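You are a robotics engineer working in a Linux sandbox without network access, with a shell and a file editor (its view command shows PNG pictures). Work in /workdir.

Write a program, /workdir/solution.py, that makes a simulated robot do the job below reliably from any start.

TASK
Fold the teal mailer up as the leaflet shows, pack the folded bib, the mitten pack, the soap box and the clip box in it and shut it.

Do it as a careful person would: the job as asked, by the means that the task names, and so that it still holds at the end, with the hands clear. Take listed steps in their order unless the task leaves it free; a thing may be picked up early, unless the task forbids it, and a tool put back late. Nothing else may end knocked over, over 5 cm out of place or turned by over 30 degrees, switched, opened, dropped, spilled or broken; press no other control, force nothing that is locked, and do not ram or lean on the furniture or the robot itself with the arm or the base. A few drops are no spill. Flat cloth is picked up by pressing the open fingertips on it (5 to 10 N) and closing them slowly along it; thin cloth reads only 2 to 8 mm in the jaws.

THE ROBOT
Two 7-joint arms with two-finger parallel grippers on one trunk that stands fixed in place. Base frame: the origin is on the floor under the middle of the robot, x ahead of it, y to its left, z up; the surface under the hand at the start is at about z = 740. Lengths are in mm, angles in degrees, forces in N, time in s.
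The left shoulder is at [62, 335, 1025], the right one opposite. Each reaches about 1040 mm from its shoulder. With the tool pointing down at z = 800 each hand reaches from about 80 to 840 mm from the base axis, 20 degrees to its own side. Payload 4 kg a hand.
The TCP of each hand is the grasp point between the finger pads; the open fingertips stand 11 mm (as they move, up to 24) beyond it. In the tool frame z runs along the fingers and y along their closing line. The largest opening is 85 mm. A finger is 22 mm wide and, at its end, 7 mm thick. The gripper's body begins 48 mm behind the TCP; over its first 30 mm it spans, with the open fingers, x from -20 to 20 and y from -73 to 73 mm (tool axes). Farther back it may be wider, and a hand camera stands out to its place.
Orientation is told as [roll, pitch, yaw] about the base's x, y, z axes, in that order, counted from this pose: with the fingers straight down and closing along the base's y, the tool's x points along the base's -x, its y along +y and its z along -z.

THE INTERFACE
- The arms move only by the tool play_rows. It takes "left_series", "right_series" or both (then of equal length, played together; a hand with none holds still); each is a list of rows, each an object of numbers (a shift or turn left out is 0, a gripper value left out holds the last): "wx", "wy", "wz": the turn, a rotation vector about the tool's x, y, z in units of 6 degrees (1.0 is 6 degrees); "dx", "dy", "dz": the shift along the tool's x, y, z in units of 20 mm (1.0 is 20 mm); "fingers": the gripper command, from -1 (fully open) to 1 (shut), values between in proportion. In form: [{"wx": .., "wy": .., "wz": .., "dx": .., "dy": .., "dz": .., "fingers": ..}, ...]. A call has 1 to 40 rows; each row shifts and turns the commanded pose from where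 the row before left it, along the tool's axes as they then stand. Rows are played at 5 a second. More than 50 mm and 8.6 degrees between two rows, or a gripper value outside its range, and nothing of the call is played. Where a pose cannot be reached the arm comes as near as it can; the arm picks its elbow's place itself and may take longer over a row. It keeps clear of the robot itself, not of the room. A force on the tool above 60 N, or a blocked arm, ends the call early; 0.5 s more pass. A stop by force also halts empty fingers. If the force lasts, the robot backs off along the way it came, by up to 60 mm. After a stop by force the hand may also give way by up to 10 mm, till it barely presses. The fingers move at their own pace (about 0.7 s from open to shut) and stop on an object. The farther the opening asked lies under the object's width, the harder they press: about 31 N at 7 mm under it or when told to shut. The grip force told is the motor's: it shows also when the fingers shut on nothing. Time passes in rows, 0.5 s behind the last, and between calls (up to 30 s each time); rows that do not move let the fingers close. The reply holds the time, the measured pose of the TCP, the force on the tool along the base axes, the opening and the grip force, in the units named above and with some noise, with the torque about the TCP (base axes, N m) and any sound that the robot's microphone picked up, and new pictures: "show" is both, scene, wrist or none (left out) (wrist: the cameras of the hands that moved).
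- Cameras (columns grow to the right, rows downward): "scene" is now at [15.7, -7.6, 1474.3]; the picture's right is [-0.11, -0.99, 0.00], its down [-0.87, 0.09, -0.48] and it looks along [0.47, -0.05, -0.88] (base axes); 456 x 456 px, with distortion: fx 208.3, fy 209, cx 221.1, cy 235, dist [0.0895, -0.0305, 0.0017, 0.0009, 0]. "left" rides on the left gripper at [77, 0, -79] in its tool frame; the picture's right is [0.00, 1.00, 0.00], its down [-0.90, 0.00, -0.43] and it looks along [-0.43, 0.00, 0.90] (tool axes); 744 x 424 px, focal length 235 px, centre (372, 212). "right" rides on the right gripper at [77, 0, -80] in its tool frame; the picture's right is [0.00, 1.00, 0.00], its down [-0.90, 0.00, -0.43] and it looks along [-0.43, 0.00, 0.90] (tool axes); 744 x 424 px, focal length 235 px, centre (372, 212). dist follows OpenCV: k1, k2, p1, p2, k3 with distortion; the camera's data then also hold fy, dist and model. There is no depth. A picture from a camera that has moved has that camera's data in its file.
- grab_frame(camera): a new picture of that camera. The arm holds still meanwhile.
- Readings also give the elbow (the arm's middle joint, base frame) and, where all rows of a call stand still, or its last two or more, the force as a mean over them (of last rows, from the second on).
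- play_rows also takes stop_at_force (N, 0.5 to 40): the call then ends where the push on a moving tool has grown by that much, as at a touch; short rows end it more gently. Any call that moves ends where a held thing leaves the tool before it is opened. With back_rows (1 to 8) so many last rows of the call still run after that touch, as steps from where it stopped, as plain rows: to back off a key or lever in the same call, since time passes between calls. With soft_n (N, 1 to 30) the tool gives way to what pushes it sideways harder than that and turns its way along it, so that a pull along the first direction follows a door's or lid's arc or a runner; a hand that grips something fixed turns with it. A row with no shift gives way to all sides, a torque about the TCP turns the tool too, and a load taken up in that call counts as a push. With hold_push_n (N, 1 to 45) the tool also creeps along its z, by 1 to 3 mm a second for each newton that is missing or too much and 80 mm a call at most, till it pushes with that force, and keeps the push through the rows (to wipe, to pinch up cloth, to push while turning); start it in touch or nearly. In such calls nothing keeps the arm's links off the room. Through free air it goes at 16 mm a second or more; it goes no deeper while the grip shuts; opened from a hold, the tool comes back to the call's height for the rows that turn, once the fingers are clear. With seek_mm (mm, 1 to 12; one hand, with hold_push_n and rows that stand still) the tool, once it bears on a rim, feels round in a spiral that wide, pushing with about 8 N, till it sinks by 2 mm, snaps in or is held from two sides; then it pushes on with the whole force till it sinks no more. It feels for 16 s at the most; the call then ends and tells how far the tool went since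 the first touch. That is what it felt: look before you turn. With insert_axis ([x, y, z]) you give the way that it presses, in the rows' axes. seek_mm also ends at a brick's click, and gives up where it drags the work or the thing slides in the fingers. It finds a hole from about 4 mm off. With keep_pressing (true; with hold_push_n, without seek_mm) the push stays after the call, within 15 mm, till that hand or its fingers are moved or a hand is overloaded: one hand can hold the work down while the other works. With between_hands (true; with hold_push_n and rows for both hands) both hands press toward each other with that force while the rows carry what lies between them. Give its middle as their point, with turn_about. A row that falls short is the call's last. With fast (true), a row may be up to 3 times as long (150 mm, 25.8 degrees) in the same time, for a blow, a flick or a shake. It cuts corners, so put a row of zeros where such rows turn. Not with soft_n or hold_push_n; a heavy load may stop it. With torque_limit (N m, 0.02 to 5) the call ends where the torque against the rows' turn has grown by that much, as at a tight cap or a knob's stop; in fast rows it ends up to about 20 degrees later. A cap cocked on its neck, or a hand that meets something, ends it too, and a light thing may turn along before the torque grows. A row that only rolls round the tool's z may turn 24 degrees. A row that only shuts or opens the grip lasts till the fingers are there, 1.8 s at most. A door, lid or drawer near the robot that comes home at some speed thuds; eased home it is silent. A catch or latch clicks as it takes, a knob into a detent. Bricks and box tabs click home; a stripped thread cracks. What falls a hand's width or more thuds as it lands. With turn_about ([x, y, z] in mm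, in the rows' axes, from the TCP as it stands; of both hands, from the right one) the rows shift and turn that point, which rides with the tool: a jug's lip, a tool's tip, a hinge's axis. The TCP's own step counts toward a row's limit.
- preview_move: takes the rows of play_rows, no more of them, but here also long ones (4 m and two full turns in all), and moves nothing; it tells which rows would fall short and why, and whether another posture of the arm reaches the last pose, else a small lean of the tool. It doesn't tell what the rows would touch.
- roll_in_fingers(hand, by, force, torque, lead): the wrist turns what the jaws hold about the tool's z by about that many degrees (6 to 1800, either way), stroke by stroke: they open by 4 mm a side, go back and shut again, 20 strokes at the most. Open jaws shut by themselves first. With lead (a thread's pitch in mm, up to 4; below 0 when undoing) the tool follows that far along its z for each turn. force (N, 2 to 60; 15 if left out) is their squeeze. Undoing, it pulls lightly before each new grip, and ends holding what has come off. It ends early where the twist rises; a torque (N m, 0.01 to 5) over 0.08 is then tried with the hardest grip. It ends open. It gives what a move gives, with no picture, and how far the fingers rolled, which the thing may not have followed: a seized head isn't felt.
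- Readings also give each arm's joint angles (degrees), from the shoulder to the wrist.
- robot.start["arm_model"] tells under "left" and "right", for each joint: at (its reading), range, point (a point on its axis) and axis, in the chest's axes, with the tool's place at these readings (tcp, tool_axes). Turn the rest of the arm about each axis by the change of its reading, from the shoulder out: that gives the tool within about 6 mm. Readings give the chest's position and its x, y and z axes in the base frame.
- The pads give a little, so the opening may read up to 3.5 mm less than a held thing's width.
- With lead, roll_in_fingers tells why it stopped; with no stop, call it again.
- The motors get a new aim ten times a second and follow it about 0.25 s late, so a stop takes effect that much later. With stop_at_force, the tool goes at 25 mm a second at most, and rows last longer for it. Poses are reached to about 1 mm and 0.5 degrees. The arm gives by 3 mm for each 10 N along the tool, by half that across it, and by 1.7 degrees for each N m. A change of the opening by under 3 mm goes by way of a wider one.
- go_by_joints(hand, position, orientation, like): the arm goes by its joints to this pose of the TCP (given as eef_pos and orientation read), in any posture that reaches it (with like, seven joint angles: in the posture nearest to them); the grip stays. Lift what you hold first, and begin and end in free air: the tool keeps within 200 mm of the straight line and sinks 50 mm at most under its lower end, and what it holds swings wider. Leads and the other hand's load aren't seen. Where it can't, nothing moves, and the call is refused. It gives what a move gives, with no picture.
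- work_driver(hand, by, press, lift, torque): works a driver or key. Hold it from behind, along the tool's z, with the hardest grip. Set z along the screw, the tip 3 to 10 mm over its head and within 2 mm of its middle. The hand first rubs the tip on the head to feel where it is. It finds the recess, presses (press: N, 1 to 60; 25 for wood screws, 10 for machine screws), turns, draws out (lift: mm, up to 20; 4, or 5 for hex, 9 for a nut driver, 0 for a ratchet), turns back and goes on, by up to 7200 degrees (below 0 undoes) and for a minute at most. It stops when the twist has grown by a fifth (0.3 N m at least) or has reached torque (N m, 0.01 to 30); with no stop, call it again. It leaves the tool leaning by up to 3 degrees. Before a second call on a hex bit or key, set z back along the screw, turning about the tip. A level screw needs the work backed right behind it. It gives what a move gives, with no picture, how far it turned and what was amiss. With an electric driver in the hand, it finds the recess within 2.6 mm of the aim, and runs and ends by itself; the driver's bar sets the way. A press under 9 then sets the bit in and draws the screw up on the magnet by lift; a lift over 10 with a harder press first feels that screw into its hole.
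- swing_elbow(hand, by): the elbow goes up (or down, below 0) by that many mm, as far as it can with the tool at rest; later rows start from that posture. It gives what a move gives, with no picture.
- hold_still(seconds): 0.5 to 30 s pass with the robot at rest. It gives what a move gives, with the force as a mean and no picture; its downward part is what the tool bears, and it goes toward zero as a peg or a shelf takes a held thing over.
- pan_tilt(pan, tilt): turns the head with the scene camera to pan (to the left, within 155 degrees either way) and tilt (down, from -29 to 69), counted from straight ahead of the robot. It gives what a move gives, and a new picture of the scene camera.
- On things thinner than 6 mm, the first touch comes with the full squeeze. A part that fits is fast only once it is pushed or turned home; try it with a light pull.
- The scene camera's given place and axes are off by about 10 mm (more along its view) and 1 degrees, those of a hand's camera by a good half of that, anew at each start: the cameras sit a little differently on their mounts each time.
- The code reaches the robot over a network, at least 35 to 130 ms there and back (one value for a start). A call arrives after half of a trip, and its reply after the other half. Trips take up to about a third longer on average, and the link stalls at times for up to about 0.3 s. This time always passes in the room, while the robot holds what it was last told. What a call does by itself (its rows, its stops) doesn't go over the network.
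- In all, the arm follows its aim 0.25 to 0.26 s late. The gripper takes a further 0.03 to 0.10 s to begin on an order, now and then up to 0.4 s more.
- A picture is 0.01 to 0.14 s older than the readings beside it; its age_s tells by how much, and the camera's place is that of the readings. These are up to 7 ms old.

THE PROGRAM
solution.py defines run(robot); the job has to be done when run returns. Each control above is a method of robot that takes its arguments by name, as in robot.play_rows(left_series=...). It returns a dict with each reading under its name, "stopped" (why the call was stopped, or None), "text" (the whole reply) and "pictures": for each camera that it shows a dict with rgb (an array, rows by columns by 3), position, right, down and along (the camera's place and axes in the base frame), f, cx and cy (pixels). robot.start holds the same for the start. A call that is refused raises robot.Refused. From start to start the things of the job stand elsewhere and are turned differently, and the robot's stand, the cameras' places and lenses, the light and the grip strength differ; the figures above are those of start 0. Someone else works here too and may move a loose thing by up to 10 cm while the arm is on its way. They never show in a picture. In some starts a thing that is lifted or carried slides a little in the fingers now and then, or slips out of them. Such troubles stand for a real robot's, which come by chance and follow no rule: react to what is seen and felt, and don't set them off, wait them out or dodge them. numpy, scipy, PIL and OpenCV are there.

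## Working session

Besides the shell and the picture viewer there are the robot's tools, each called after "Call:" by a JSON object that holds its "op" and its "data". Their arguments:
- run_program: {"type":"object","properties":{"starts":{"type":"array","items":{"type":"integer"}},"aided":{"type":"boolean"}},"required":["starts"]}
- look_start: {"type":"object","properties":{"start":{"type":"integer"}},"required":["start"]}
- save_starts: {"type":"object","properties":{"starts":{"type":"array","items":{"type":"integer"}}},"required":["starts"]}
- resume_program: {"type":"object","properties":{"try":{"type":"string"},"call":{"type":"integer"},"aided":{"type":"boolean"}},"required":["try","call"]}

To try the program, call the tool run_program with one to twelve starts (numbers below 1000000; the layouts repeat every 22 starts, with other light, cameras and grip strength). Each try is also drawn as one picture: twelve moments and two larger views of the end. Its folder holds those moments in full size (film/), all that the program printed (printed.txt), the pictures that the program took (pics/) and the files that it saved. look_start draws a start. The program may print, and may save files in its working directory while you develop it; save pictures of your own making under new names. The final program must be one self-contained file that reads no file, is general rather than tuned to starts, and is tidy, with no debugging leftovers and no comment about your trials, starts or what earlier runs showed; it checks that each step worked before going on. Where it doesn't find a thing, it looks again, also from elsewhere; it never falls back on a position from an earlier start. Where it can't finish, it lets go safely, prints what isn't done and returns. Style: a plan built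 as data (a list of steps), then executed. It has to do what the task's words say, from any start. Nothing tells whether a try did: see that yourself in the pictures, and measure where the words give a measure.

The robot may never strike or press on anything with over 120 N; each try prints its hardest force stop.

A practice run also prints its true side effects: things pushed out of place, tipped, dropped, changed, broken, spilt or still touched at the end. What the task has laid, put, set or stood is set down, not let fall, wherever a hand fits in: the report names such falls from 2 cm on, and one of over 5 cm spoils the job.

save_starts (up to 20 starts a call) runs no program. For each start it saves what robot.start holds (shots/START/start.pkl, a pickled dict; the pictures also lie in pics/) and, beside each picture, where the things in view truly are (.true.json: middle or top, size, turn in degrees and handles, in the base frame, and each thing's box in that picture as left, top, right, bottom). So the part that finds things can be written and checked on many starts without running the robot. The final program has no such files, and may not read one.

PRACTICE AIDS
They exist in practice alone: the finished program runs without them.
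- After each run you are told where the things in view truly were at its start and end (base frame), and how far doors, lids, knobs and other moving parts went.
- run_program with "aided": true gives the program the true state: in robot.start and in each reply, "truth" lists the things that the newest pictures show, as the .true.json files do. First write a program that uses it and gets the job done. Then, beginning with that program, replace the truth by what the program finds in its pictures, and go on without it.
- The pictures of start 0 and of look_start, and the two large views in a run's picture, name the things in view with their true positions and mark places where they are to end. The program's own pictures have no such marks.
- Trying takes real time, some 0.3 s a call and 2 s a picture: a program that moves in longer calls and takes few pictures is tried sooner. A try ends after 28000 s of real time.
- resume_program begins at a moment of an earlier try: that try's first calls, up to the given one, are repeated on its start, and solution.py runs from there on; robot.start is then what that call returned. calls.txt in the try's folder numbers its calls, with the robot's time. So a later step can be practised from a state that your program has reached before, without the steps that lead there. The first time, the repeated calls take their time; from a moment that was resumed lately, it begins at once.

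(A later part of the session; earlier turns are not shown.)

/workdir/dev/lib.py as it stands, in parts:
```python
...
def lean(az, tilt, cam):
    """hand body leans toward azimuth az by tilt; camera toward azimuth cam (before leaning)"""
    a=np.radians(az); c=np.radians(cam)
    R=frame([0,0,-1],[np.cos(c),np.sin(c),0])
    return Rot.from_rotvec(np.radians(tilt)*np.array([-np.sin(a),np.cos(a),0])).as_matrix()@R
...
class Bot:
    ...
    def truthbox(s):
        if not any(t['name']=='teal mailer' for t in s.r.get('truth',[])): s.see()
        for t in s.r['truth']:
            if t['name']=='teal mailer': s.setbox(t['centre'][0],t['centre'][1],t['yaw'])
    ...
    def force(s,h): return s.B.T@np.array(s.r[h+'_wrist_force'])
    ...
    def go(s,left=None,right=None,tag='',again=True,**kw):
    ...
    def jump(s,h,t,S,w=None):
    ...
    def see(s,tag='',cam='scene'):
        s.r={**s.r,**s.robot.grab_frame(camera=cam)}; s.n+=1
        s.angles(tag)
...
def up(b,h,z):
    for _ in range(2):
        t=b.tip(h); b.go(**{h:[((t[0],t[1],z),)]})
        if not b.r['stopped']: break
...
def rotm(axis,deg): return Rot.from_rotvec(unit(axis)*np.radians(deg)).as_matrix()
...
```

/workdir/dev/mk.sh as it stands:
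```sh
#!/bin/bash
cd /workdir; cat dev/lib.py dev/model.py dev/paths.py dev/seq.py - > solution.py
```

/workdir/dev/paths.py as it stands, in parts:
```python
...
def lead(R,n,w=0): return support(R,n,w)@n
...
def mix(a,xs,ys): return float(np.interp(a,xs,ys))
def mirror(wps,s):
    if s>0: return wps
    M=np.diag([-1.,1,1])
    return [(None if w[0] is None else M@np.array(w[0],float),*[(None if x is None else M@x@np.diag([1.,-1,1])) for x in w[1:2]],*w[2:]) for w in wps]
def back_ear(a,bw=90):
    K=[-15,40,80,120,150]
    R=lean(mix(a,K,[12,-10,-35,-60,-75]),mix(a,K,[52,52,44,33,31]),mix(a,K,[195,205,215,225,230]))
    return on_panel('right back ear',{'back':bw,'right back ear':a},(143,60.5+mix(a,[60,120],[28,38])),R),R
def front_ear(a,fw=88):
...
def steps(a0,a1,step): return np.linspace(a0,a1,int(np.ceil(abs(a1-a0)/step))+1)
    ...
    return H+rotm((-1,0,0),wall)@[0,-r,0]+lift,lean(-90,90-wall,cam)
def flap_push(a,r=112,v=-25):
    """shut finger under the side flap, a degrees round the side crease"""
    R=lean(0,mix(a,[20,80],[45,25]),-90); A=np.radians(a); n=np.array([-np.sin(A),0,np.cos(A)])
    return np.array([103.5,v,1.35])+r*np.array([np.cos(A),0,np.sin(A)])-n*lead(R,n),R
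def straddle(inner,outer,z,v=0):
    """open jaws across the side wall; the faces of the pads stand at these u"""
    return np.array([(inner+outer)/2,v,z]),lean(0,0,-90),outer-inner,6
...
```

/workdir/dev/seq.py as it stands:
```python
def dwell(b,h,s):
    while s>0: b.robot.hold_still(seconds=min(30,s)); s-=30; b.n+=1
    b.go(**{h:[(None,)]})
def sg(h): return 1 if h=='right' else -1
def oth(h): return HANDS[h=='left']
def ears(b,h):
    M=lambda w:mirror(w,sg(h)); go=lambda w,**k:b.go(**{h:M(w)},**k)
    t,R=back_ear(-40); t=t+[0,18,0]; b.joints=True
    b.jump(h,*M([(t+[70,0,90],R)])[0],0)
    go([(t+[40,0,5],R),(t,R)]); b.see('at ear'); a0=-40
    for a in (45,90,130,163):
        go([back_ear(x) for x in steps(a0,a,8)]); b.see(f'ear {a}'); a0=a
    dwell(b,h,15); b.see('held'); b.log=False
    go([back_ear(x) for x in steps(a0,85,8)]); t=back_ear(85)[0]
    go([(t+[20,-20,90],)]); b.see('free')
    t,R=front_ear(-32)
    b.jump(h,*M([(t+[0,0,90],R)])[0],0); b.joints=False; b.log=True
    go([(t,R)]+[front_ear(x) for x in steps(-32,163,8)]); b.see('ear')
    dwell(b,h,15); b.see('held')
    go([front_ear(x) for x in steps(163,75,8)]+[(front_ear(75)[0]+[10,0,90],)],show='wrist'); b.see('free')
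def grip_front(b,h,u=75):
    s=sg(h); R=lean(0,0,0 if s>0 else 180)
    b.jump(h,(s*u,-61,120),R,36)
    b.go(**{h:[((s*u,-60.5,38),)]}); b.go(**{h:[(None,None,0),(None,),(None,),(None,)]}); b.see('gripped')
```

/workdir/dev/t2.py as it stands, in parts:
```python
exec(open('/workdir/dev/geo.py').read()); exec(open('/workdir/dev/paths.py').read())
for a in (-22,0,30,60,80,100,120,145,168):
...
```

Call:
{"op": "resume_program", "data": {"try": "033_start20", "call": 55, "aided": true}}

```text
start 20: the program ran to its end; ended at 406 s after 71 calls; force stops 0; side effects: gift mailer front is still touched; picture: runs/034_start20/film.png
truly, at the start (base frame, mm): teal mailer middle [562.0, -1.0, 741.0], turned -89.0 degrees; folded bib middle [711.0, 230.0, 748.0], turned -142.0 degrees; teal mailer inside top [566.0, -1.0, 743.0], turned -89.0 degrees; mitten pack middle [543.0, 352.0, 748.0], turned -77.0 degrees; soap box middle [512.0, -411.0, 749.0], turned 149.0 degrees; clip box middle [699.0, -221.0, 748.0], turned 49.0 degrees; teal mailer right inner wall middle [567.0, -205.0, 741.0], turned to 0.0 degrees (shut 90.0, open 0.0); teal mailer right wall top middle [566.0, -171.0, 741.0], turned to 0.0 degrees (shut 90.0, open 0.0); teal mailer right front ear middle [474.0, -130.0, 741.0], turned to -0.0 degrees (shut 90.0, open 0.0); teal mailer right outer wall middle [565.0, -136.0, 741.0], turned to -0.0 degrees (shut 90.0, open 0.0); teal mailer left front ear middle [468.0, 124.0, 741.0], turned to -0.0 degrees (shut 90.0, open 0.0); teal mailer left wall top middle [557.0, 169.0, 741.0], turned to 0.0 degrees (shut 90.0, open 0.0); teal mailer left outer wall middle [558.0, 134.0, 741.0], turned to -0.0 degrees (shut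 90.0, open 0.0); teal mailer left inner wall middle [556.0, 203.0, 741.0], turned to 0.0 degrees (shut 90.0, open 0.0); teal mailer right back ear middle [656.0, -125.0, 741.0], turned to 0.0 degrees (shut 90.0, open 0.0); teal mailer front wall middle [470.0, -3.0, 741.0], turned to 0.0 degrees (shut 90.0, open 0.0)
truly, at the end (base frame, mm): teal mailer middle [530.0, -2.0, 741.0], turned -85.0 degrees; folded bib middle [711.0, 230.0, 748.0], turned -142.0 degrees; teal mailer inside top [534.0, -2.0, 743.0], turned -85.0 degrees; mitten pack middle [543.0, 352.0, 748.0], turned -77.0 degrees; soap box middle [512.0, -411.0, 749.0], turned 149.0 degrees; clip box middle [699.0, -221.0, 748.0], turned 49.0 degrees; teal mailer right front ear middle [483.0, -133.0, 772.0], turned to 4.7 degrees (shut 90.0, open 0.0); teal mailer front wall middle [470.0, -7.0, 773.0], turned to 89.8 degrees (shut 90.0, open 0.0); teal mailer right outer wall middle [542.0, -136.0, 742.0], turned to 0.1 degrees (shut 90.0, open 0.0); teal mailer right back ear middle [580.0, -98.0, 777.0], turned to 88.8 degrees (shut 90.0, open 0.0); teal mailer left lid wing middle [608.0, 121.0, 861.0], turned to 0.1 degrees (shut 90.0, open 0.0); teal mailer right wall top middle [545.0, -171.0, 742.0], turned to 1.1 degrees (shut 90.0, open 0.0); teal mailer left front ear middle [488.0, 91.0, 772.0], turned to 97.8 degrees (shut 90.0, open 0.0); teal mailer left back ear middle [562.0, 103.0, 777.0], turned to 85.2 degrees (shut 90.0, open 0.0); teal mailer back wall middle [598.0, 4.0, 772.0], turned to 77.0 degrees (shut 90.0, open 0.0); teal mailer right inner wall middle [548.0, -205.0, 743.0], turned to 1.1 degrees (shut 90.0, open 0.0)
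truly, parts that move: teal mailer right inner wall turns from 90 (shut) to 0 (open) degrees: 0 at the start, 0 to 1.2 on the way, 1.1 at the end; teal mailer right wall top turns from 90 (shut) to 0 (open) degrees: 0 at the start, 0 to 1.2 on the way, 1.1 at the end; teal mailer right front ear turns from 90 (shut) to 0 (open) degrees: -0 at the start, -22.4 to 4.8 on the way, 4.7 at the end; teal mailer right outer wall turns from 90 (shut) to 0 (open) degrees: -0 at the start, -0.6 to 0.1 on the way, 0.1 at the end; teal mailer left front ear turns from 90 (shut) to 0 (open) degrees: -0 at the start, -22.4 to 164.1 on the way, 97.8 at the end; teal mailer left wall top turns from 90 (shut) to 0 (open) degrees: 0 at the start, -0.5 to 0 on the way, -0.4 at the end; teal mailer left outer wall turns from 90 (shut) to 0 (open) degrees: -0 at the start, -0.2 to 0.1 on the way, 0.1 at the end; teal mailer left inner wall turns from 90 (shut) to 0 (open) degrees: 0 at the start, 0 to 0.6 on the way, 0.4 at the end
] w0.1 oF[-0.5 -2.  20.7]  
    37 free 529,-2,742 y-85 t0 LBE=-18 LFE=-10 RBE=89 RFE=5
39 jump right [ 74.6 -60.5 120.1] [  13.   37.  -29.   92.   20.   56. -133.] 0.0 [  13.   37.  -29.   92.   20.   56. -133.] 
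40  r tip[ 74.7 -59.9  37.8] e[-0.3  0.6 -0.2] 0.0 F[1.  0.4 0. ] w35.8 oF[-1.1 -1.1 21.3]  
41  r tip[ 74.8 -60.6  38. ] e[-0.2 -0.1  0.1] 0.3 F[-0.3 -1.  -0.5] w2.6 oF[-0.2 -1.3 20.9]  
    42 gripped 529,-2,742 y-85 t0 FW=90 LBE=-18 LFE=-10 RBE=89 RFE=5 RT=1
44  l tip[-205.3   -3.7   98. ] e[-1.5 -1.4 -1.6] 0.2 F[0.8 0.4 0.4] w85.0 oF[ 0.1 -0.9 -0.3]  
    45  530,-2,742 y-85 t0 FW=90 LFE=-10 RBE=89 RFE=5 RT=1
47 jump left [-196.9  113.7  119. ] [-28.  64. -36.  67. -20.  71. 116.] 0.0 [-28.  64. -36.  67. -20.  71. 116.] 
48  l tip[-126.5  113.5   30.3] e[ 0.  -0.   0.9] 0.1 F[ 0.3 -0.4 -0.4] w0.0 oF[0.4 0.3 0.8] j[-22  72 -36  68 -20  59 118] 
    49 at ear 530,-2,742 y-85 t0 FW=90 LBE=-18 RBE=89 RFE=5 RT=1
50  l tip[-140.2   40.    29.7] e[-0.2  0.1  0.3] 0.2 F[-0.7  1.6 -0.6] w0.0 oF[ 1.9 -0.5  0. ] j[-41  69 -52 110 -20  11 147] 
    51 ear 45 529,-1,742 y-84 t0 FW=90 LBE=40 LFE=-10 RBE=89 RFE=5
52  l tip[-113.1   17.5   35. ] e[ 0.2 -0.7  0.6] 0.1 F[-1.3  0.4  0.3] w0.0 oF[ 0.8 -0.9  1.1] j[-23  57 -51 129 -25 -30 150] 
    53 ear 90 530,-2,742 y-85 t0 FW=90 LBE=88 LFE=-10 RBE=89 RFE=5
54  l tip[-80.3  22.4  40.4] e[-0.2 -0.1  1.1] 0.1 F[-0.1  0.   0.3] w0.0 oF[1.4 0.6 1. ] j[ 19  39 -16 121 -51 -19 156] 
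    55 ear 130 531,-2,742 y-85 t0 BW=87 FW=90 LBE=127 LFE=-10 RBE=89 RFE=5
56  l tip[-63.3  37.1  39.9] e[0.2 0.  0.6] 0.4 F[-0.7  0.2  0.2] w0.0 oF[ 0.4 -0.4  1.3] j[ 44  40  14 115 -64  -4 164] 
    57 ear 163 531,-2,742 y-85 t0 BW=79 FW=90 LBE=146 LFE=-10 L=1 RBE=89 RFE=5
59  l tip[-63.3  37.2  39.8] e[0.2 0.1 0.5] 0.4 F[-0.4 -0.2  0.7] w0.0 oF[ 0.6  0.  -0.1] j[ 44  40  14 115 -64  -4 164] 
    60 held 531,-2,742 y-85 t0 BW=75 FW=90 LBE=144 LFE=-10 RBE=89 RFE=5
    63 free 530,-2,742 y-85 t0 FW=90 LBE=85 LFE=-10 RBE=89 RFE=5 RT=1
65  l tip[-63.3 -37.3  40.2] e[0.7 0.  0. ] 0.1 F[-0.4  1.  -0.7] w0.0 oF[ 0.9 -0.8 -0.3]  
    66 ear 530,-2,742 y-85 t0 BW=77 FW=90 LBE=85 LFE=164 RBE=89 RFE=5 RT=1
68  l tip[-63.5 -37.1  40.3] e[0.5 0.2 0.1] 0.1 F[-0.3  0.8 -1.1] w0.0 oF[ 0.1 -0.8  0.5]  
    69 held 530,-2,742 y-85 t0 BW=77 FW=90 LBE=85 LFE=163 RBE=89 RFE=5 RT=1
70  l tip[-135.5  -24.4  130.8] e[-0.2  0.2  0.2] 0.2 F[ 0.3 -0.2 -0.6] w0.0 oF[0.3 0.6 0.7]  
    71 free 530,-2,742 y-85 t0 BW=77 FW=90 LBE=85 LFE=98 RBE=89 RFE=5 RIW=1 RT=1
```

```bash
cd /workdir && head -32 runs/034_start20/printed.txt
```

```text
3  r tip[-41.2 -23.5  32.8] e[-1.2  3.1 10.3] 0.7 F[ 4.2 -4.2 17.4] w0.1 oF[-0.6 -3.  20.7]  
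    4 pressed 513,-5,741 y-88 t0 BW=90 FW=142 LBE=-21 LFE=-9 L=1 RFE=-9
7  r tip[-41.8 -23.5  28.7] e[-1.7  3.2  6.2] 0.5 F[ 1.  -1.5  9.8] w0.1 oF[-0.8 -2.3 20. ]  
    8 45 s 513,-5,741 y-89 t0 BW=90 FW=146 LBE=-21 LFE=-22 L=1 RFE=-22
    12 free 513,-5,742 y-89 t0 LBE=-21 LFE=-10 RFE=-10
13 jump right [196.  113.7 119.7] [-25.  67. -35.  58. -18.  79. 116.] 0.0 [-25.  67. -34.  58. -18.  79. 116.] 
14  r tip[126.9 115.   28.2] e[ 0.4  1.4 -1.2] 0.1 F[0.5 0.4 0.3] w0.1 oF[-0.4 -2.5 21. ] j[-19  74 -34  60 -18  67 119] 
    15 at ear 513,-5,742 y-89 t0 LBE=-21 LFE=-10 RBE=-21
16  r tip[141.2  41.3  29.2] e[ 1.2  1.3 -0.1] 0.3 F[1.8 0.8 2. ] w0.1 oF[-1.4 -3.  22. ] j[-39  67 -49 105 -19  20 149] 
    17 ear 45 512,-5,742 y-89 t0 LBE=-21 LFE=-10 RBE=37
18  r tip[113.6  18.4  33.1] e[ 0.2  0.1 -1.3] 0.3 F[ 2.3 -0.1 -1.2] w0.1 oF[-1.  -2.4 21.4] j[-26  56 -48 127 -17 -22 149] 
    19 ear 90 511,-5,742 y-89 t0 LFE=-10 RBE=88 RFE=-10 RT=1
20  r tip[80.8 23.2 39.2] e[ 0.6  0.5 -0.2] 0.3 F[ 1.   0.8 -0.8] w0.1 oF[-1.5 -2.6 21. ] j[ 14  40 -18 123 -39 -18 153] 
    21 ear 130 511,-5,742 y-89 t0 BW=86 LFE=-10 RBE=128 RFE=-10 RT=1
22  r tip[63.8 37.6 38.4] e[ 0.1  0.4 -0.9] 0.4 F[0.4 0.1 0.8] w0.1 oF[-0.7 -2.3 21.5] j[ 37  39   6 118 -45  -8 153] 
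    23 ear 163 511,-5,742 y-89 t0 BW=77 LBE=-21 LFE=-10 L=1 RBE=150
25  r tip[63.9 37.4 38.5] e[ 0.2  0.2 -0.9] 0.4 F[ 1.4 -0.4  0.9] w0.1 oF[-0.9 -2.9 22.1] j[ 37  39   6 118 -45  -8 153] 
    26 held 511,-5,742 y-89 t0 BW=77 LBE=-21 LFE=-10 L=1 RBE=149
    29 free 511,-5,742 y-89 t0 LBE=-21 LFE=-10 RBE=89 RFE=-10 RT=1
31  r tip[ 63.4 -38.2  40.4] e[-0.5 -0.8  0.2] 0.3 F[-0.1 -1.2 -0.8] w0.1 oF[-1.1 -2.2 20.7]  
    32 ear 529,-2,741 y-85 t0 FW=111 LBE=-18 LFE=-10 RBE=89 RFE=2 RT=1
34  r tip[ 64.  -37.6  40.7] e[ 0.1 -0.2  0.5] 0.2 F[-0.  -1.3  0.9] w0.1 oF[ 0.5 -1.8 21.1]  
    35 held 529,-2,741 y-85 t0 FW=111 LBE=-18 LFE=-10 RBE=89 RFE=2 RT=1
36  r tip[134.8 -25.9 130.7] e[-0.4 -1.3  0.1] 0.4 F[ 0.1 -0.3  0.4] w0.1 oF[-0.5 -2.  20.7]  
    37 free 529,-2,742 y-85 t0 LBE=-18 LFE=-10 RBE=89 RFE=5
39 jump right [ 74.6 -60.5 120.1] [  13.   37.  -29.   92.   20.   56. -133.] 0.0 [  13.   37.  -29.   92.   20.   56. -133.] 
40  r tip[ 74.7 -59.9  37.8] e[-0.3  0.6 -0.2] 0.0 F[1.  0.4 0. ] w35.8 oF[-1.1 -1.1 21.3]  
41  r tip[ 74.8 -60.6  38. ] e[-0.2 -0.1  0.1] 0.3 F[-0.3 -1.  -0.5] w2.6 oF[-0.2 -1.3 20.9]  
    42 gripped 529,-2,742 y-85 t0 FW=90 LBE=-18 LFE=-10 RBE=89 RFE=5 RT=1
44  l tip[-205.3   -3.7   98. ] e[-1.5 -1.4 -1.6] 0.2 F[0.8 0.4 0.4] w85.0 oF[ 0.1 -0.9 -0.3]  
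    45  530,-2,742 y-85 t0 FW=90 LFE=-10 RBE=89 RFE=5 RT=1
47 jump left [-196.9  113.7  119. ] [-28.  64. -36.  67. -20.  71. 116.] 0.0 [-28.  64. -36.  67. -20.  71. 116.] 
```

```bash
cd /workdir && sed -n 64,68p runs/034_start20/calls.txt
python3 - <<'EOF'
s=open('/workdir/dev/paths.py').read()
s=s.replace("mix(a,[60,120],[28,38])","mix(a,[50,120],[22,38])")
a=s.index('def flap_push'); b=s.index('def straddle')
s=s[:a]+'''def flap_push(a,v=-28):
    """shut finger under the side flap, a degrees round the side crease"""
    R=lean(0,mix(a,[20,80],[50,25]),-90); A=np.radians(a); n=np.array([-np.sin(A),0,np.cos(A)])
    return np.array([103.5,v,1.35])+mix(a,[8,30],[120,110])*np.array([np.cos(A),0,np.sin(A)])-n*lead(R,n),R
'''+s[b:]
open('/workdir/dev/paths.py','w').write(s)
s=open('/workdir/dev/seq.py').read()
s=s.replace("b.joints=True","b.joints=False").replace("for a in (45,90,130,163):","for a in (60,163):").replace("steps(-32,163,8)","steps(-32,150,8)").replace("steps(163,75,8)","steps(150,75,8)").replace(",show='wrist'","")
s+='''def front_pose(h,pitch=0,u=75):
    s=sg(h); Q=rotm((-1,0,0),pitch); H=np.array([0,60.5,1.35])
    return H+Q@(np.array([s*u,-60.5,38])-H),Q@lean(0,0,0 if s>0 else 180),None,8
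def release(b,h,w=36,z=130):
    b.go(**{h:[(None,None,w),(None,),(None,)]}); up(b,h,z)
def flap(b,h):
    M=lambda w:mirror(w,sg(h)); go=lambda w,**k:b.go(**{h:M(w)},**k); o=oth(h)
    t,R=flap_push(7)
    b.jump(h,*M([(t+[40,0,90],R)])[0],0)
    b.go(**{o:[front_pose(o,15)]}); b.see('lifted')
    go([(t+[35,0,0],R),(t,R,None,10)]); b.see('under')
    go([flap_push(a) for a in steps(7,22,5)]); b.go(**{o:[front_pose(o)]}); b.see('lowered')
    go([flap_push(a) for a in steps(22,102,5)]); b.see('102')
    go([flap_push(a) for a in steps(102,50,5)]+[(flap_push(50)[0]+[40,0,10],),(flap_push(50)[0]+[60,0,80],)]); b.see('free')
def upright(b,h):
    M=lambda w:mirror(w,sg(h)); go=lambda w,**k:b.go(**{h:M(w)},**k); R=lean(0,20,180)
    b.jump(h,*M([((230,60,260),R)])[0],0)
    go([((200,170,230),),((70,170,205),)]); b.see('behind')
    go([((70,100,215),),((70,50,220),None,None,8)]); b.see('pushed')
    go([((70,110,220),),((230,110,240),)]); b.see('free')
def roll(b,h):
    M=lambda w:mirror(w,sg(h)); go=lambda w,**k:b.go(**{h:M(w)},**k)
    t,R,w,_=straddle(230,280,150)
    b.jump(h,*M([(t,R)])[0],w)
    go([straddle(230,280,75)[:3],straddle(170,220,75)[:3],straddle(130,180,100)[:3]]); b.see('push')
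    for p in ((90,140,105),(65,115,90),(58,108,70),(58,108,50),(56,106,34),(75,106,30),(88,106,28),(95,105.5,28)):
        go([straddle(*p),(None,),(None,)],show='wrist' if p[2] in (70,34) else 'none'); b.see(str(p))
        if b.force(h)[2]>15: raise RuntimeError('blocked')
    go([(None,None,0),(None,),(None,),(None,)],show='wrist'); b.see('shut')
'''
open('/workdir/dev/seq.py','w').write(s)
EOF
dev/mk.sh <<'EOF'
def run(robot):
    b=Bot(robot); b.truthbox(); b.w['right']=0; b.log=False
    grip_front(b,'right')
    up(b,'left',100); b.see(); b.truthbox()
    ears(b,'left'); b.log=False
    grip_front(b,'left'); release(b,'right')
    ears(b,'right')
    flap(b,'right'); b.log=False
    grip_front(b,'right'); release(b,'left')
    flap(b,'left'); b.log=True
    upright(b,'left')
    roll(b,'left')
EOF
```

```text
64 237.1 s play_rows
65 238.6 s play_rows
66 241.0 s play_rows
67 241.1 s grab_frame
68 244.6 s go_by_joints
```

Call:
{"op": "resume_program", "data": {"try": "034_start20", "call": 66, "aided": true}}

```text
start 20: the program ran to its end; ended at 535 s after 120 calls; force stops 0; side effects: gift mailer front is still touched; gift mailer left side is still touched; gift mailer left inner is still touched; picture: runs/035_start20/film.png
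truly, at the start (base frame, mm): teal mailer middle [562.0, -1.0, 741.0], turned -89.0 degrees; folded bib middle [711.0, 230.0, 748.0], turned -142.0 degrees; teal mailer inside top [566.0, -1.0, 743.0], turned -89.0 degrees; mitten pack middle [543.0, 352.0, 748.0], turned -77.0 degrees; soap box middle [512.0, -411.0, 749.0], turned 149.0 degrees; clip box middle [699.0, -221.0, 748.0], turned 49.0 degrees; teal mailer right inner wall middle [567.0, -205.0, 741.0], turned to 0.0 degrees (shut 90.0, open 0.0); teal mailer right wall top middle [566.0, -171.0, 741.0], turned to 0.0 degrees (shut 90.0, open 0.0); teal mailer right front ear middle [474.0, -130.0, 741.0], turned to -0.0 degrees (shut 90.0, open 0.0); teal mailer right outer wall middle [565.0, -136.0, 741.0], turned to -0.0 degrees (shut 90.0, open 0.0); teal mailer left front ear middle [468.0, 124.0, 741.0], turned to -0.0 degrees (shut 90.0, open 0.0); teal mailer left wall top middle [557.0, 169.0, 741.0], turned to 0.0 degrees (shut 90.0, open 0.0); teal mailer left outer wall middle [558.0, 134.0, 741.0], turned to -0.0 degrees (shut 90.0, open 0.0); teal mailer left inner wall middle [556.0, 203.0, 741.0], turned to 0.0 degrees (shut 90.0, open 0.0); teal mailer right back ear middle [656.0, -125.0, 741.0], turned to 0.0 degrees (shut 90.0, open 0.0); teal mailer front wall middle [470.0, -3.0, 741.0], turned to 0.0 degrees (shut 90.0, open 0.0)
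truly, at the end (base frame, mm): teal mailer middle [513.0, -4.0, 741.0], turned -89.0 degrees; folded bib middle [711.0, 230.0, 748.0], turned -142.0 degrees; teal mailer inside top [517.0, -4.0, 743.0], turned -89.0 degrees; mitten pack middle [543.0, 352.0, 748.0], turned -77.0 degrees; soap box middle [512.0, -411.0, 749.0], turned 149.0 degrees; clip box middle [699.0, -221.0, 748.0], turned 49.0 degrees; teal mailer left wall top middle [511.0, 97.0, 805.0], turned to 88.2 degrees (shut 90.0, open 0.0); teal mailer left inner wall middle [511.0, 85.0, 775.0], turned to 76.6 degrees (shut 90.0, open 0.0); teal mailer left outer wall middle [511.0, 100.0, 773.0], turned to 89.0 degrees (shut 90.0, open 0.0); teal mailer left front ear middle [478.0, 96.0, 772.0], turned to 89.5 degrees (shut 90.0, open 0.0); teal mailer right front ear middle [481.0, -105.0, 772.0], turned to 88.5 degrees (shut 90.0, open 0.0); teal mailer front wall middle [453.0, -5.0, 773.0], turned to 89.9 degrees (shut 90.0, open 0.0); teal mailer right outer wall middle [515.0, -130.0, 763.0], turned to 42.7 degrees (shut 90.0, open 0.0); teal mailer right wall top middle [516.0, -156.0, 787.0], turned to 1.2 degrees (shut 90.0, open 0.0); teal mailer right back ear middle [549.0, -105.0, 772.0], turned to 85.1 degrees (shut 90.0, open 0.0); teal mailer back wall middle [574.0, -3.0, 773.0], turned to 89.0 degrees (shut 90.0, open 0.0)
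truly, parts that move: teal mailer right inner wall turns from 90 (shut) to 0 (open) degrees: 0 at the start, 0 to 11.1 on the way, 1.3 at the end; teal mailer right wall top turns from 90 (shut) to 0 (open) degrees: 0 at the start, 0 to 13 on the way, 1.2 at the end; teal mailer right front ear turns from 90 (shut) to 0 (open) degrees: -0 at the start, -10.6 to 149.7 on the way, 88.5 at the end; teal mailer right outer wall turns from 90 (shut) to 0 (open) degrees: -0 at the start, -0 to 90.4 on the way, 42.7 at the end; teal mailer left front ear turns from 90 (shut) to 0 (open) degrees: -0 at the start, -23.4 to 150.6 on the way, 89.5 at the end; teal mailer left wall top turns from 90 (shut) to 0 (open) degrees: 0 at the start, -0.5 to 99.5 on the way, 88.2 at the end; teal mailer left outer wall turns from 90 (shut) to 0 (open) degrees: -0 at the start, -0 to 90.4 on the way, 89 at the end; teal mailer left inner wall turns from 90 (shut) to 0 (open) degrees: 0 at the start, 0 to 76.6 on the way, 76.6 at the end
ind 513,-5,742 y-89 t0 BW=78 FW=90 LFE=89 RBE=85 RIW=1 ROW=44 RT=1 TF=1
94  l tip[-70.3  49.8 219.2] e[-0.3 -0.2 -0.8] 0.0 F[0.4 0.5 0.3] w0.0 oF[ 0.9 -0.9  3.6]  
    95 pushed 513,-5,743 y-89 t1 BW=92 FW=91 LFE=89 L=4 RBE=88 RIW=1 ROW=43 RT=1 TF=1
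96  l tip[-229.8  110.3  239.9] e[ 0.1  0.2 -0.1] 0.2 F[ 0.2 -1.4  0.2] w0.0 oF[-0.5  0.2  1.9]  
    97 free 513,-5,742 y-89 t0 BW=90 FW=90 LFE=89 L=1 RBE=87 RIW=1 ROW=43 RT=1 TF=1
99 jump left [-255.3    0.2  150.3] [-14.  33. -37.  96.  22.  59. 149.] 0.0 [-15.  33. -38.  95.  23.  59. 148.] 
100  l tip[-154.9   -0.4   99.1] e[ 0.2 -0.4 -1. ] 0.2 F[-0.7 -1.1  0.8] w50.1 oF[ 0.8 -0.3  1.3]  
    101 push 513,-6,742 y-89 t0 FW=90 LBE=89 LFE=89 LIW=4 LOW=80 LT=5 RBE=85 ROW=43 RT=1
102  l tip[-115.8   -0.7  104.2] e[-0.7 -0.7 -0.9] 0.2 F[-2.4  0.8 -0.1] w50.1 oF[ 3.  -1.   2.8]  
    103 (90, 140, 105) 514,-6,742 y-89 t0 FW=90 LBE=90 LFE=90 LIW=12 LOW=90 LT=15 RBE=85 ROW=43 RT=1
104  l tip[-90.   -0.6  89.9] e[ 0.1 -0.5 -0.2] 0.2 F[-2.1 -0.2  1.4] w50.4 oF[ 1.6 -0.4  1.4]  
    105 (65, 115, 90) 514,-6,741 y-90 t0 FW=90 LBE=90 LFE=90 LIW=13 LOW=90 LT=43 RBE=85 ROW=43 RT=1
106  l tip[-83.2  -0.6  70.4] e[-0.1 -0.6  0.3] 0.1 F[-0.9  0.2  1. ] w50.4 oF[ 2.2 -0.9  2. ]  
    107 (58, 108, 70) 514,-6,741 y-90 t0 FW=90 LBE=90 LFE=90 LIW=12 LOW=90 LT=72 RFE=88 ROW=43 RT=1
108  l tip[-82.4  -0.5  50.7] e[ 0.6 -0.5  0.6] 0.1 F[0.9 0.3 1.2] w50.1 oF[0.8 0.4 1.9]  
    109 (58, 108, 50) 514,-6,741 y-89 t0 FW=90 LBE=90 LFE=90 LIW=10 LOW=90 LT=99 RFE=88 ROW=43 RT=1
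110  l tip[-80.7  -1.3  34.7] e[ 0.3 -1.3  0.6] 0.1 F[ 0.5 -0.3  2.4] w50.1 oF[-1.1  0.   2.6]  
    111 (56, 106, 34) 513,-5,741 y-89 t0 FW=90 LBE=90 LFE=90 LIW=26 LOW=90 LT=99 RFE=88 ROW=43 RT=1
113  l tip[-90.4   0.1  29.6] e[ 0.1  0.2 -0.4] 0.1 F[ 2.2 -0.4  2.5] w30.7 oF[-1.5 -0.1 -1. ]  
    114 (75, 106, 30) 513,-5,742 y-89 t0 FW=90 LBE=90 LFE=90 LIW=48 LOW=90 LT=99 RFE=88 ROW=43 RT=1
115  l tip[-95.5  -0.3  29.1] e[ 1.3 -0.2  1. ] 0.4 F[ 2.5 -1.6  2.2] w21.0 oF[-2.8  0.2  0.9]  
    116 (88, 106, 28) 513,-4,742 y-89 t0 FW=90 LBE=90 LFE=90 LIW=63 LOW=89 LT=98 RFE=88 ROW=43 RT=1
117  l tip[-97.   -0.2  30.2] e[ 2.8 -0.2  2.1] 1.0 F[ 3.3 -0.3  4.4] w18.6 oF[-2.7 -1.5  1.8]  
    118 (95, 105.5, 28) 513,-4,742 y-89 t0 FW=90 LBE=90 LFE=90 LIW=76 LOW=89 LT=89 RFE=88 ROW=43 RT=1
119  l tip[-97.   -0.2  30.2] e[ 2.8 -0.2  2.4] 0.9 F[ 3.  -1.1  4.4] w18.6 oF[-3.7 -0.1 -0.2]  
    120 shut 513,-4,741 y-89 t0 FW=90 LBE=90 LFE=90 LIW=77 LOW=89 LT=88 RFE=88 ROW=43 RT=1
```

```bash
cd /workdir && head -62 runs/035_start20/printed.txt
```

```text
    5 gripped 513,-5,742 y-89 t0 FW=90 LBE=-21 LFE=-11 RBE=-21 RFE=-11
    7  513,-5,742 y-89 t0 FW=90 LBE=-21 LFE=-11 RFE=-11
    11 at ear 513,-5,742 y-89 t0 FW=90 LBE=-21 RBE=-21 RFE=-11
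    13 ear 60 512,-5,742 y-88 t0 FW=90 LBE=56 LFE=-11 RFE=-11
    15 ear 163 514,-6,742 y-89 t0 BW=79 FW=90 LBE=146 LFE=-11 L=1 RFE=-11
    18 held 514,-5,742 y-89 t0 BW=75 FW=90 LBE=143 LFE=-11 RFE=-11
    21 free 513,-5,742 y-89 t0 FW=90 LBE=85 LFE=-11 RFE=-11
23  l tip[-70.3 -29.2  39.9] e[ 0.3  0.2 -0.6] 0.3 F[ 0.   1.1 -0.3] w0.3 oF[ 1.1 -0.9  0.3]  
    24 ear 513,-5,742 y-89 t0 BW=77 FW=90 LBE=85 LFE=150 RFE=-11
26  l tip[-70.6 -29.   40.1] e[ 0.   0.4 -0.4] 0.3 F[-0.1  0.6  0.2] w0.3 oF[ 0.1 -1.1  0.5]  
    27 held 513,-5,741 y-89 t0 BW=77 FW=90 LBE=85 LFE=150 RFE=-10
28  l tip[-135.7  -25.   130. ] e[-0.2 -0.4 -0.6] 0.4 F[ 1.3  0.5 -0.9] w0.3 oF[-0.4 -0.1  0.3]  
    29 free 513,-5,741 y-89 t0 BW=77 FW=90 LBE=85 LFE=89 RBE=-19 RFE=-10
    34 gripped 513,-5,742 y-89 t0 BW=78 FW=90 LBE=85 LFE=89 RBE=-19 RFE=-10
    40 at ear 513,-5,742 y-89 t0 BW=79 FW=90 LBE=85 LFE=89 RBE=-19
    42 ear 60 512,-5,741 y-90 t0 FW=90 LBE=85 LFE=89 RBE=56 RFE=-10
    44 ear 163 513,-5,742 y-89 t0 BW=78 FW=90 LBE=85 LFE=89 RBE=147 RFE=-10
    47 held 513,-5,742 y-89 t0 BW=74 FW=90 LBE=85 LFE=89 RBE=144 RFE=-10
    50 free 513,-5,742 y-89 t0 FW=90 LBE=85 LFE=89 RBE=85 RFE=-10
52  r tip[ 70.6 -29.1  40.9] e[0.1 0.3 0.4] 0.3 F[0.6 0.3 0.7] w0.1 oF[-1.3 -1.2  0.5]  
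    53 ear 513,-5,742 y-89 t0 BW=76 FW=90 LBE=85 LFE=89 RBE=85 RFE=150
55  r tip[ 70.7 -29.2  40.8] e[0.2 0.2 0.3] 0.3 F[ 0.4  0.6 -0.2] w0.1 oF[-0.7 -0.2 -0.2]  
    56 held 512,-5,742 y-89 t0 BW=76 FW=90 LBE=85 LFE=89 RBE=85 RFE=150
57  r tip[135.4 -25.  130.5] e[ 0.1 -0.3 -0.1] 0.2 F[-0.3  0.1 -0.4] w0.1 oF[-0.5  0.6 -0.1]  
    58 free 513,-5,742 y-89 t0 BW=77 FW=90 LBE=85 LFE=89 RBE=85
59 jump right [263.2 -27.3  99.9] [ -42.   50.  -28.  100.  -30.   57. -138.] 0.0 [ -42.   50.  -28.  100.  -29.   57. -139.] 
60  l tip[-75.2 -46.9  68. ] e[-0.2  0.1  0. ] 0.3 F[ 0.1  0.5 -0.4] w3.0 oF[ 0.6 -0.1 -0.2]  
    61 lifted 515,-5,758 y-89 t15 BW=78 FW=90 LBE=85 LFE=89
62  r tip[230.  -26.1  10.1] e[6.6 1.7 0.1] 0.7 F[ 9.1  1.  -0.3] w0.1 oF[-8.9 -0.3  0.7]  
    63 under 516,3,758 y-89 t13 BW=78 FW=92 LBE=85 LFE=89 ROW=3
64  r tip[211.6 -28.5  37.9] e[ 0.4 -0.5 -0. ] 0.3 F[ 1.5  0.3 -0.7] w0.1 oF[-1.4 -0.5  0.6]  
65  l tip[-74.3 -60.3  38.2] e[0.6 0.2 0.4] 0.6 F[-1.1  0.7  0.6] w3.2 oF[ 0.1 -0.9 -0.8]  
    66 lowered 514,-5,742 y-88 t1 BW=78 FW=89 LBE=85 LFE=89 RBE=85 RIW=8 ROW=20 RT=9
67  r tip[ 87.4 -28.8 110.5] e[ 1.4 -0.8  0.3] 0.1 F[ 2.6 -0.3 -0.5] w0.1 oF[-2.3 -0.3  0.5]  
    68 102 513,-4,742 y-89 t0 BW=78 FW=90 LBE=85 LFE=89 RBE=91 RIW=11 ROW=90
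69  r tip[240.4 -28.8 161.6] e[ 0.9 -0.8  0.5] 0.2 F[ 1.  -0.5 -0.2] w0.1 oF[-0.  -0.3 -0.7]  
    70 free 513,-5,742 y-89 t0 BW=78 FW=90 LBE=85 LFE=89 RIW=1 RT=1
    75 gripped 513,-5,742 y-89 t0 BW=78 FW=90 LBE=85 LFE=89 RBE=85 RIW=1 ROW=44 RT=1
    81 lifted 515,-5,757 y-89 t15 BW=78 FW=90 RBE=85 RIW=1 ROW=44 RT=1
    83 under 516,-13,757 y-89 t13 BW=78 FW=92 LFE=89 LOW=2 RBE=85 RIW=1 ROW=44 RT=1
    86 lowered 513,-5,742 y-89 t0 FW=90 LBE=84 LFE=89 LIW=8 LOW=19 LT=8 RBE=85 RIW=1 ROW=44 RT=1
    88 102 514,-5,742 y-89 t0 FW=90 LBE=91 LFE=90 LIW=11 LOW=90 LT=13 RBE=85 ROW=44 RT=1
    90 free 513,-5,742 y-89 t0 BW=78 FW=90 LFE=89 LIW=1 LT=1 RBE=85 RIW=1 ROW=44 RT=1
91 jump left [-230.1   59.7  260.4] [-14.  31. -22.  75.  -9.  74.  86.] 0.0 [-14.  31. -22.  76.  -9.  74.  87.] 
92  l tip[-68.3 168.9 204.4] e[ 1.7 -1.1 -0.6] 0.1 F[ 0.3  1.2 -0.3] w0.0 oF[-0.5 -1.   2.2]  
    93 behind 513,-5,742 y-89 t0 BW=78 FW=90 LFE=89 RBE=85 RIW=1 ROW=44 RT=1 TF=1
94  l tip[-70.3  49.8 219.2] e[-0.3 -0.2 -0.8] 0.0 F[0.4 0.5 0.3] w0.0 oF[ 0.9 -0.9  3.6]  
    95 pushed 513,-5,743 y-89 t1 BW=92 FW=91 LFE=89 L=4 RBE=88 RIW=1 ROW=43 RT=1 TF=1
96  l tip[-229.8  110.3  239.9] e[ 0.1  0.2 -0.1] 0.2 F[ 0.2 -1.4  0.2] w0.0 oF[-0.5  0.2  1.9]  
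    97 free 513,-5,742 y-89 t0 BW=90 FW=90 LFE=89 L=1 RBE=87 RIW=1 ROW=43 RT=1 TF=1
99 jump left [-255.3    0.2  150.3] [-14.  33. -37.  96.  22.  59. 149.] 0.0 [-15.  33. -38.  95.  23.  59. 148.] 
100  l tip[-154.9   -0.4   99.1] e[ 0.2 -0.4 -1. ] 0.2 F[-0.7 -1.1  0.8] w50.1 oF[ 0.8 -0.3  1.3]  
    101 push 513,-6,742 y-89 t0 FW=90 LBE=89 LFE=89 LIW=4 LOW=80 LT=5 RBE=85 ROW=43 RT=1
102  l tip[-115.8   -0.7  104.2] e[-0.7 -0.7 -0.9] 0.2 F[-2.4  0.8 -0.1] w50.1 oF[ 3.  -1.   2.8]  
    103 (90, 140, 105) 514,-6,742 y-89 t0 FW=90 LBE=90 LFE=90 LIW=12 LOW=90 LT=15 RBE=85 ROW=43 RT=1
104  l tip[-90.   -0.6  89.9] e[ 0.1 -0.5 -0.2] 0.2 F[-2.1 -0.2  1.4] w50.4 oF[ 1.6 -0.4  1.4]  
    105 (65, 115, 90) 514,-6,741 y-90 t0 FW=90 LBE=90 LFE=90 LIW=13 LOW=90 LT=43 RBE=85 ROW=43 RT=1
106  l tip[-83.2  -0.6  70.4] e[-0.1 -0.6  0.3] 0.1 F[-0.9  0.2  1. ] w50.4 oF[ 2.2 -0.9  2. ]  
    107 (58, 108, 70) 514,-6,741 y-90 t0 FW=90 LBE=90 LFE=90 LIW=12 LOW=90 LT=72 RFE=88 ROW=43 RT=1
108  l tip[-82.4  -0.5  50.7] e[ 0.6 -0.5  0.6] 0.1 F[0.9 0.3 1.2] w50.1 oF[0.8 0.4 1.9]  
    109 (58, 108, 50) 514,-6,741 y-89 t0 FW=90 LBE=90 LFE=90 LIW=10 LOW=90 LT=99 RFE=88 ROW=43 RT=1
110  l tip[-80.7  -1.3  34.7] e[ 0.3 -1.3  0.6] 0.1 F[ 0.5 -0.3  2.4] w50.1 oF[-1.1  0.   2.6]  
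```

```bash
cd /workdir && sed -n 172,178p runs/035_start20/calls.txt; cp $(ls runs/035_start20/pics/*left.png | tail -1) pics/a.png
```

```text
172 524.0 s play_rows
173 524.1 s grab_frame
174 525.9 s play_rows
175 526.0 s grab_frame
176 527.6 s play_rows
177 527.7 s grab_frame
178 529.2 s play_rows
```

View /workdir/pics/a.png

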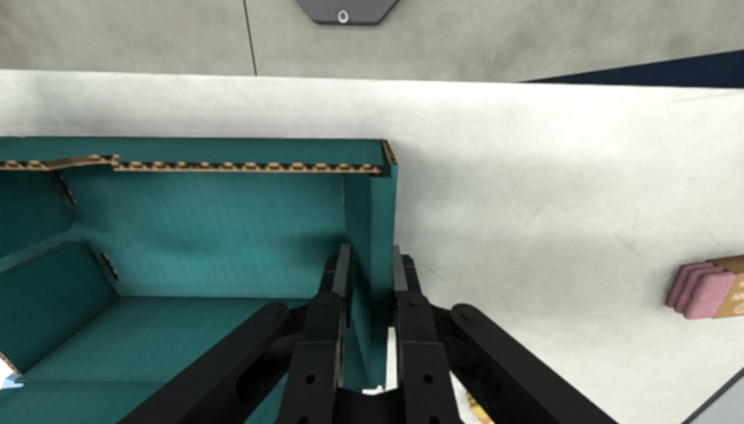

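```bash
cd /workdir && cat >> dev/paths.py <<'EOF'
def roll_down(a,outer=106):
    A=np.radians(a); return straddle(96.5-52*np.cos(A)-1.35*np.sin(A),outer,64-52*np.sin(A)+1.35*np.cos(A))
EOF
dev/mk.sh <<'EOF'
def run(robot):
    b=Bot(robot); b.truthbox(); b.w['right']=0; b.w['left']=50; h='left'
    M=lambda w:mirror(w,sg(h)); go=lambda w,**k:b.go(**{h:M(w)},**k)
    for a in (40,55,70):
        go([roll_down(a),(None,),(None,)]); b.see(str(a))
    go([straddle(88,106,12),(None,),(None,)]); b.see('88'); print(b.r['left_gripper_force'])
    go([straddle(95,105,12),(None,),(None,),(None,)]); b.see('95'); print(b.r['left_gripper_force'])
    go([(None,None,0),(None,),(None,),(None,),(None,),(None,)],show='wrist'); print(b.r['text']); b.see('shut')
    go([(None,None,30),(None,),(None,)],show='wrist'); b.see('open')
EOF
```

```text
(no output)
```

Call:
{"op": "resume_program", "data": {"try": "035_start20", "call": 174, "aided": true}}

```text
start 20: the program ran to its end; ended at 538 s after 15 calls; force stops 0; side effects: gift mailer front is still touched; picture: runs/036_start20/film.png
truly, at the start (base frame, mm): teal mailer middle [562.0, -1.0, 741.0], turned -89.0 degrees; folded bib middle [711.0, 230.0, 748.0], turned -142.0 degrees; teal mailer inside top [566.0, -1.0, 743.0], turned -89.0 degrees; mitten pack middle [543.0, 352.0, 748.0], turned -77.0 degrees; soap box middle [512.0, -411.0, 749.0], turned 149.0 degrees; clip box middle [699.0, -221.0, 748.0], turned 49.0 degrees; teal mailer right inner wall middle [567.0, -205.0, 741.0], turned to 0.0 degrees (shut 90.0, open 0.0); teal mailer right wall top middle [566.0, -171.0, 741.0], turned to 0.0 degrees (shut 90.0, open 0.0); teal mailer right front ear middle [474.0, -130.0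, 741.0], turned to -0.0 degrees (shut 90.0, open 0.0); teal mailer right outer wall middle [565.0, -136.0, 741.0], turned to -0.0 degrees (shut 90.0, open 0.0); teal mailer left front ear middle [468.0, 124.0, 741.0], turned to -0.0 degrees (shut 90.0, open 0.0); teal mailer left wall top middle [557.0, 169.0, 741.0], turned to 0.0 degrees (shut 90.0, open 0.0); teal mailer left outer wall middle [558.0, 134.0, 741.0], turned to -0.0 degrees (shut 90.0, open 0.0); teal mailer left inner wall middle [556.0, 203.0, 741.0], turned to 0.0 degrees (shut 90.0, open 0.0); teal mailer right back ear middle [656.0, -125.0, 741.0], turned to 0.0 degrees (shut 90.0, open 0.0); teal mailer front wall middle [470.0, -3.0, 741.0], turned to 0.0 degrees (shut 90.0, open 0.0)
truly, at the end (base frame, mm): teal mailer middle [512.0, -5.0, 742.0], turned -89.0 degrees; folded bib middle [711.0, 230.0, 748.0], turned -142.0 degrees; teal mailer inside top [516.0, -5.0, 743.0], turned -89.0 degrees; mitten pack middle [543.0, 352.0, 748.0], turned -77.0 degrees; soap box middle [512.0, -411.0, 749.0], turned 149.0 degrees; clip box middle [699.0, -221.0, 748.0], turned 49.0 degrees; teal mailer left inner wall middle [511.0, 92.0, 775.0], turned to 98.0 degrees (shut 90.0, open 0.0); teal mailer left outer wall middle [511.0, 99.0, 773.0], turned to 89.6 degrees (shut 90.0, open 0.0); teal mailer left wall top middle [511.0, 95.0, 805.0], turned to 81.3 degrees (shut 90.0, open 0.0); teal mailer left front ear middle [477.0, 95.0, 772.0], turned to 89.5 degrees (shut 90.0, open 0.0); teal mailer right front ear middle [480.0, -106.0, 772.0], turned to 88.7 degrees (shut 90.0, open 0.0); teal mailer front wall middle [452.0, -6.0, 773.0], turned to 89.9 degrees (shut 90.0, open 0.0);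 teal mailer right outer wall middle [514.0, -131.0, 763.0], turned to 43.1 degrees (shut 90.0, open 0.0); teal mailer right wall top middle [515.0, -157.0, 787.0], turned to 1.2 degrees (shut 90.0, open 0.0); teal mailer right back ear middle [549.0, -106.0, 773.0], turned to 85.8 degrees (shut 90.0, open 0.0); teal mailer back wall middle [574.0, -4.0, 773.0], turned to 87.8 degrees (shut 90.0, open 0.0)
truly, parts that move: teal mailer right inner wall turns from 90 (shut) to 0 (open) degrees: 0 at the start, 0 to 11.7 on the way, 1.3 at the end; teal mailer right wall top turns from 90 (shut) to 0 (open) degrees: 0 at the start, 0 to 13.4 on the way, 1.2 at the end; teal mailer right front ear turns from 90 (shut) to 0 (open) degrees: -0 at the start, -10.6 to 149.8 on the way, 88.7 at the end; teal mailer right outer wall turns from 90 (shut) to 0 (open) degrees: -0 at the start, -0 to 90.4 on the way, 43.1 at the end; teal mailer left front ear turns from 90 (shut) to 0 (open) degrees: -0 at the start, -10.6 to 151 on the way, 89.5 at the end; teal mailer left wall top turns from 90 (shut) to 0 (open) degrees: 0 at the start, -0.4 to 99.5 on the way, 81.3 at the end; teal mailer left outer wall turns from 90 (shut) to 0 (open) degrees: -0 at the start, -0.1 to 90.4 on the way, 89.6 at the end; teal mailer left inner wall turns from 90 (shut) to 0 (open) degrees: 0 at the start, 0 to 99.2 on the way, 98 at the end
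1  l tip[-80.7  -0.2  31.7] e[ 0.2 -0.2  0.2] 0.2 F[ 0.5 -0.3  1.2] w50.0 oF[ 1.5 -0.   2.7]  
    2 40 512,-5,741 y-89 t0 FW=90 LBE=90 LFE=90 LIW=28 LOW=90 LT=99 RBE=86 ROW=43 RT=1
3  l tip[-84.8   0.4  22.2] e[ 0.9  0.4 -0. ] 0.3 F[ 0.7 -0.2  2. ] w40.4 oF[0.4 0.1 2.5]  
    4 55 512,-4,741 y-89 t0 BW=89 FW=90 LBE=90 LFE=90 LIW=42 LOW=90 LT=100 RBE=86 ROW=43 RT=1
5  l tip[-91.6  -0.4  14.1] e[ 0.1 -0.4 -1.6] 0.2 F[ 0.2 -0.1  0.5] w29.3 oF[-0.5 -0.1  2.1]  
    6 70 512,-4,742 y-89 t0 FW=90 LBE=90 LFE=90 LIW=59 LOW=90 LT=99 RBE=86 ROW=43 RT=1
7  l tip[-95.4   1.3  15.3] e[1.3 1.2 3.2] 0.6 F[-0.2 -1.4  6.2] w20.7 oF[-1.6  0.9  2.4]  
    8 88 513,-4,741 y-89 t0 FW=90 LBE=90 LFE=90 LIW=84 LOW=89 LT=83 RBE=86 ROW=43 RT=1
14.6
10  l tip[-100.2    0.1   11.5] e[-0.2  0.  -0.5] 0.2 F[-0.  -0.7 -0.3] w9.6 oF[ 0.6 -0.4  0. ]  
    11 95 513,-5,742 y-89 t0 FW=90 LBE=90 LFE=90 LIW=99 LOW=90 LT=81 RBE=86 ROW=43 RT=1
1.1
12  l tip[-100.3   -0.    11.2] e[-0.3 -0.  -0.5] 0.2 F[-0.2 -0.5 -0.1] w9.1 oF[0.1 0.4 0.8]  
time_s: 536.1
left_eef_pos: [511.2, 95.3, 775.7]
left_orientation: [-0.1, -0.1, 0.9]
left_wrist_force: [-0.5, 0.2, -0.1]
left_mean force: [-0.56, 0.09, -0.2]
left_torque: [0.02, 0.0, -0.01]
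left_width: 9.1
left_gripper_force: 37.1
left_joint angles: [9.6, 49.7, -29.8, 92.3, 31.5, 46.4, 126.3]
left_elbow: [377.1, 285.9, 1300.2]
right_eef_pos: [453.0, -81.1, 803.3]
right_orientation: [0.0, 0.0, 90.9]
right_wrist_force: [0.4, -0.1, 0.8]
right_mean force: [-0.09, -0.03, 0.3]
right_torque: [0.01, -0.06, -0.03]
right_width: 2.8
right_gripper_force: 33.0
right_joint angles: [16.8, 41.5, -23.7, 100.7, 23.0, 42.7, -141.4]
right_elbow: [324.9, -253.2, 1341.5]
left joints allow a turn about the tool's z of: [70.0, -360.0]
chest position: [-0.1, -0.1, 1024.8]
chest axes: [[1.0, 0.0, 0.0], [0.0, 1.0, 0.0], [0.0, 0.0, 1.0]]
head pan, tilt: [0.0, 53.1]
    13 shut 513,-5,742 y-89 t0 FW=90 LBE=90 LFE=90 LIW=99 LOW=90 LT=81 RBE=86 RFE=89 ROW=43 RT=1
14  l tip[-100.3    0.2   12.2] e[-0.3  0.2  0.2] 0.2 F[-0.3  0.  -0.6] w30.2 oF[-0.6 -0.3  0.7]  
    15 open 512,-5,742 y-89 t0 FW=90 LBE=90 LFE=90 LIW=98 LOW=90 LT=81 RBE=86 RFE=89 ROW=43 RT=1
```

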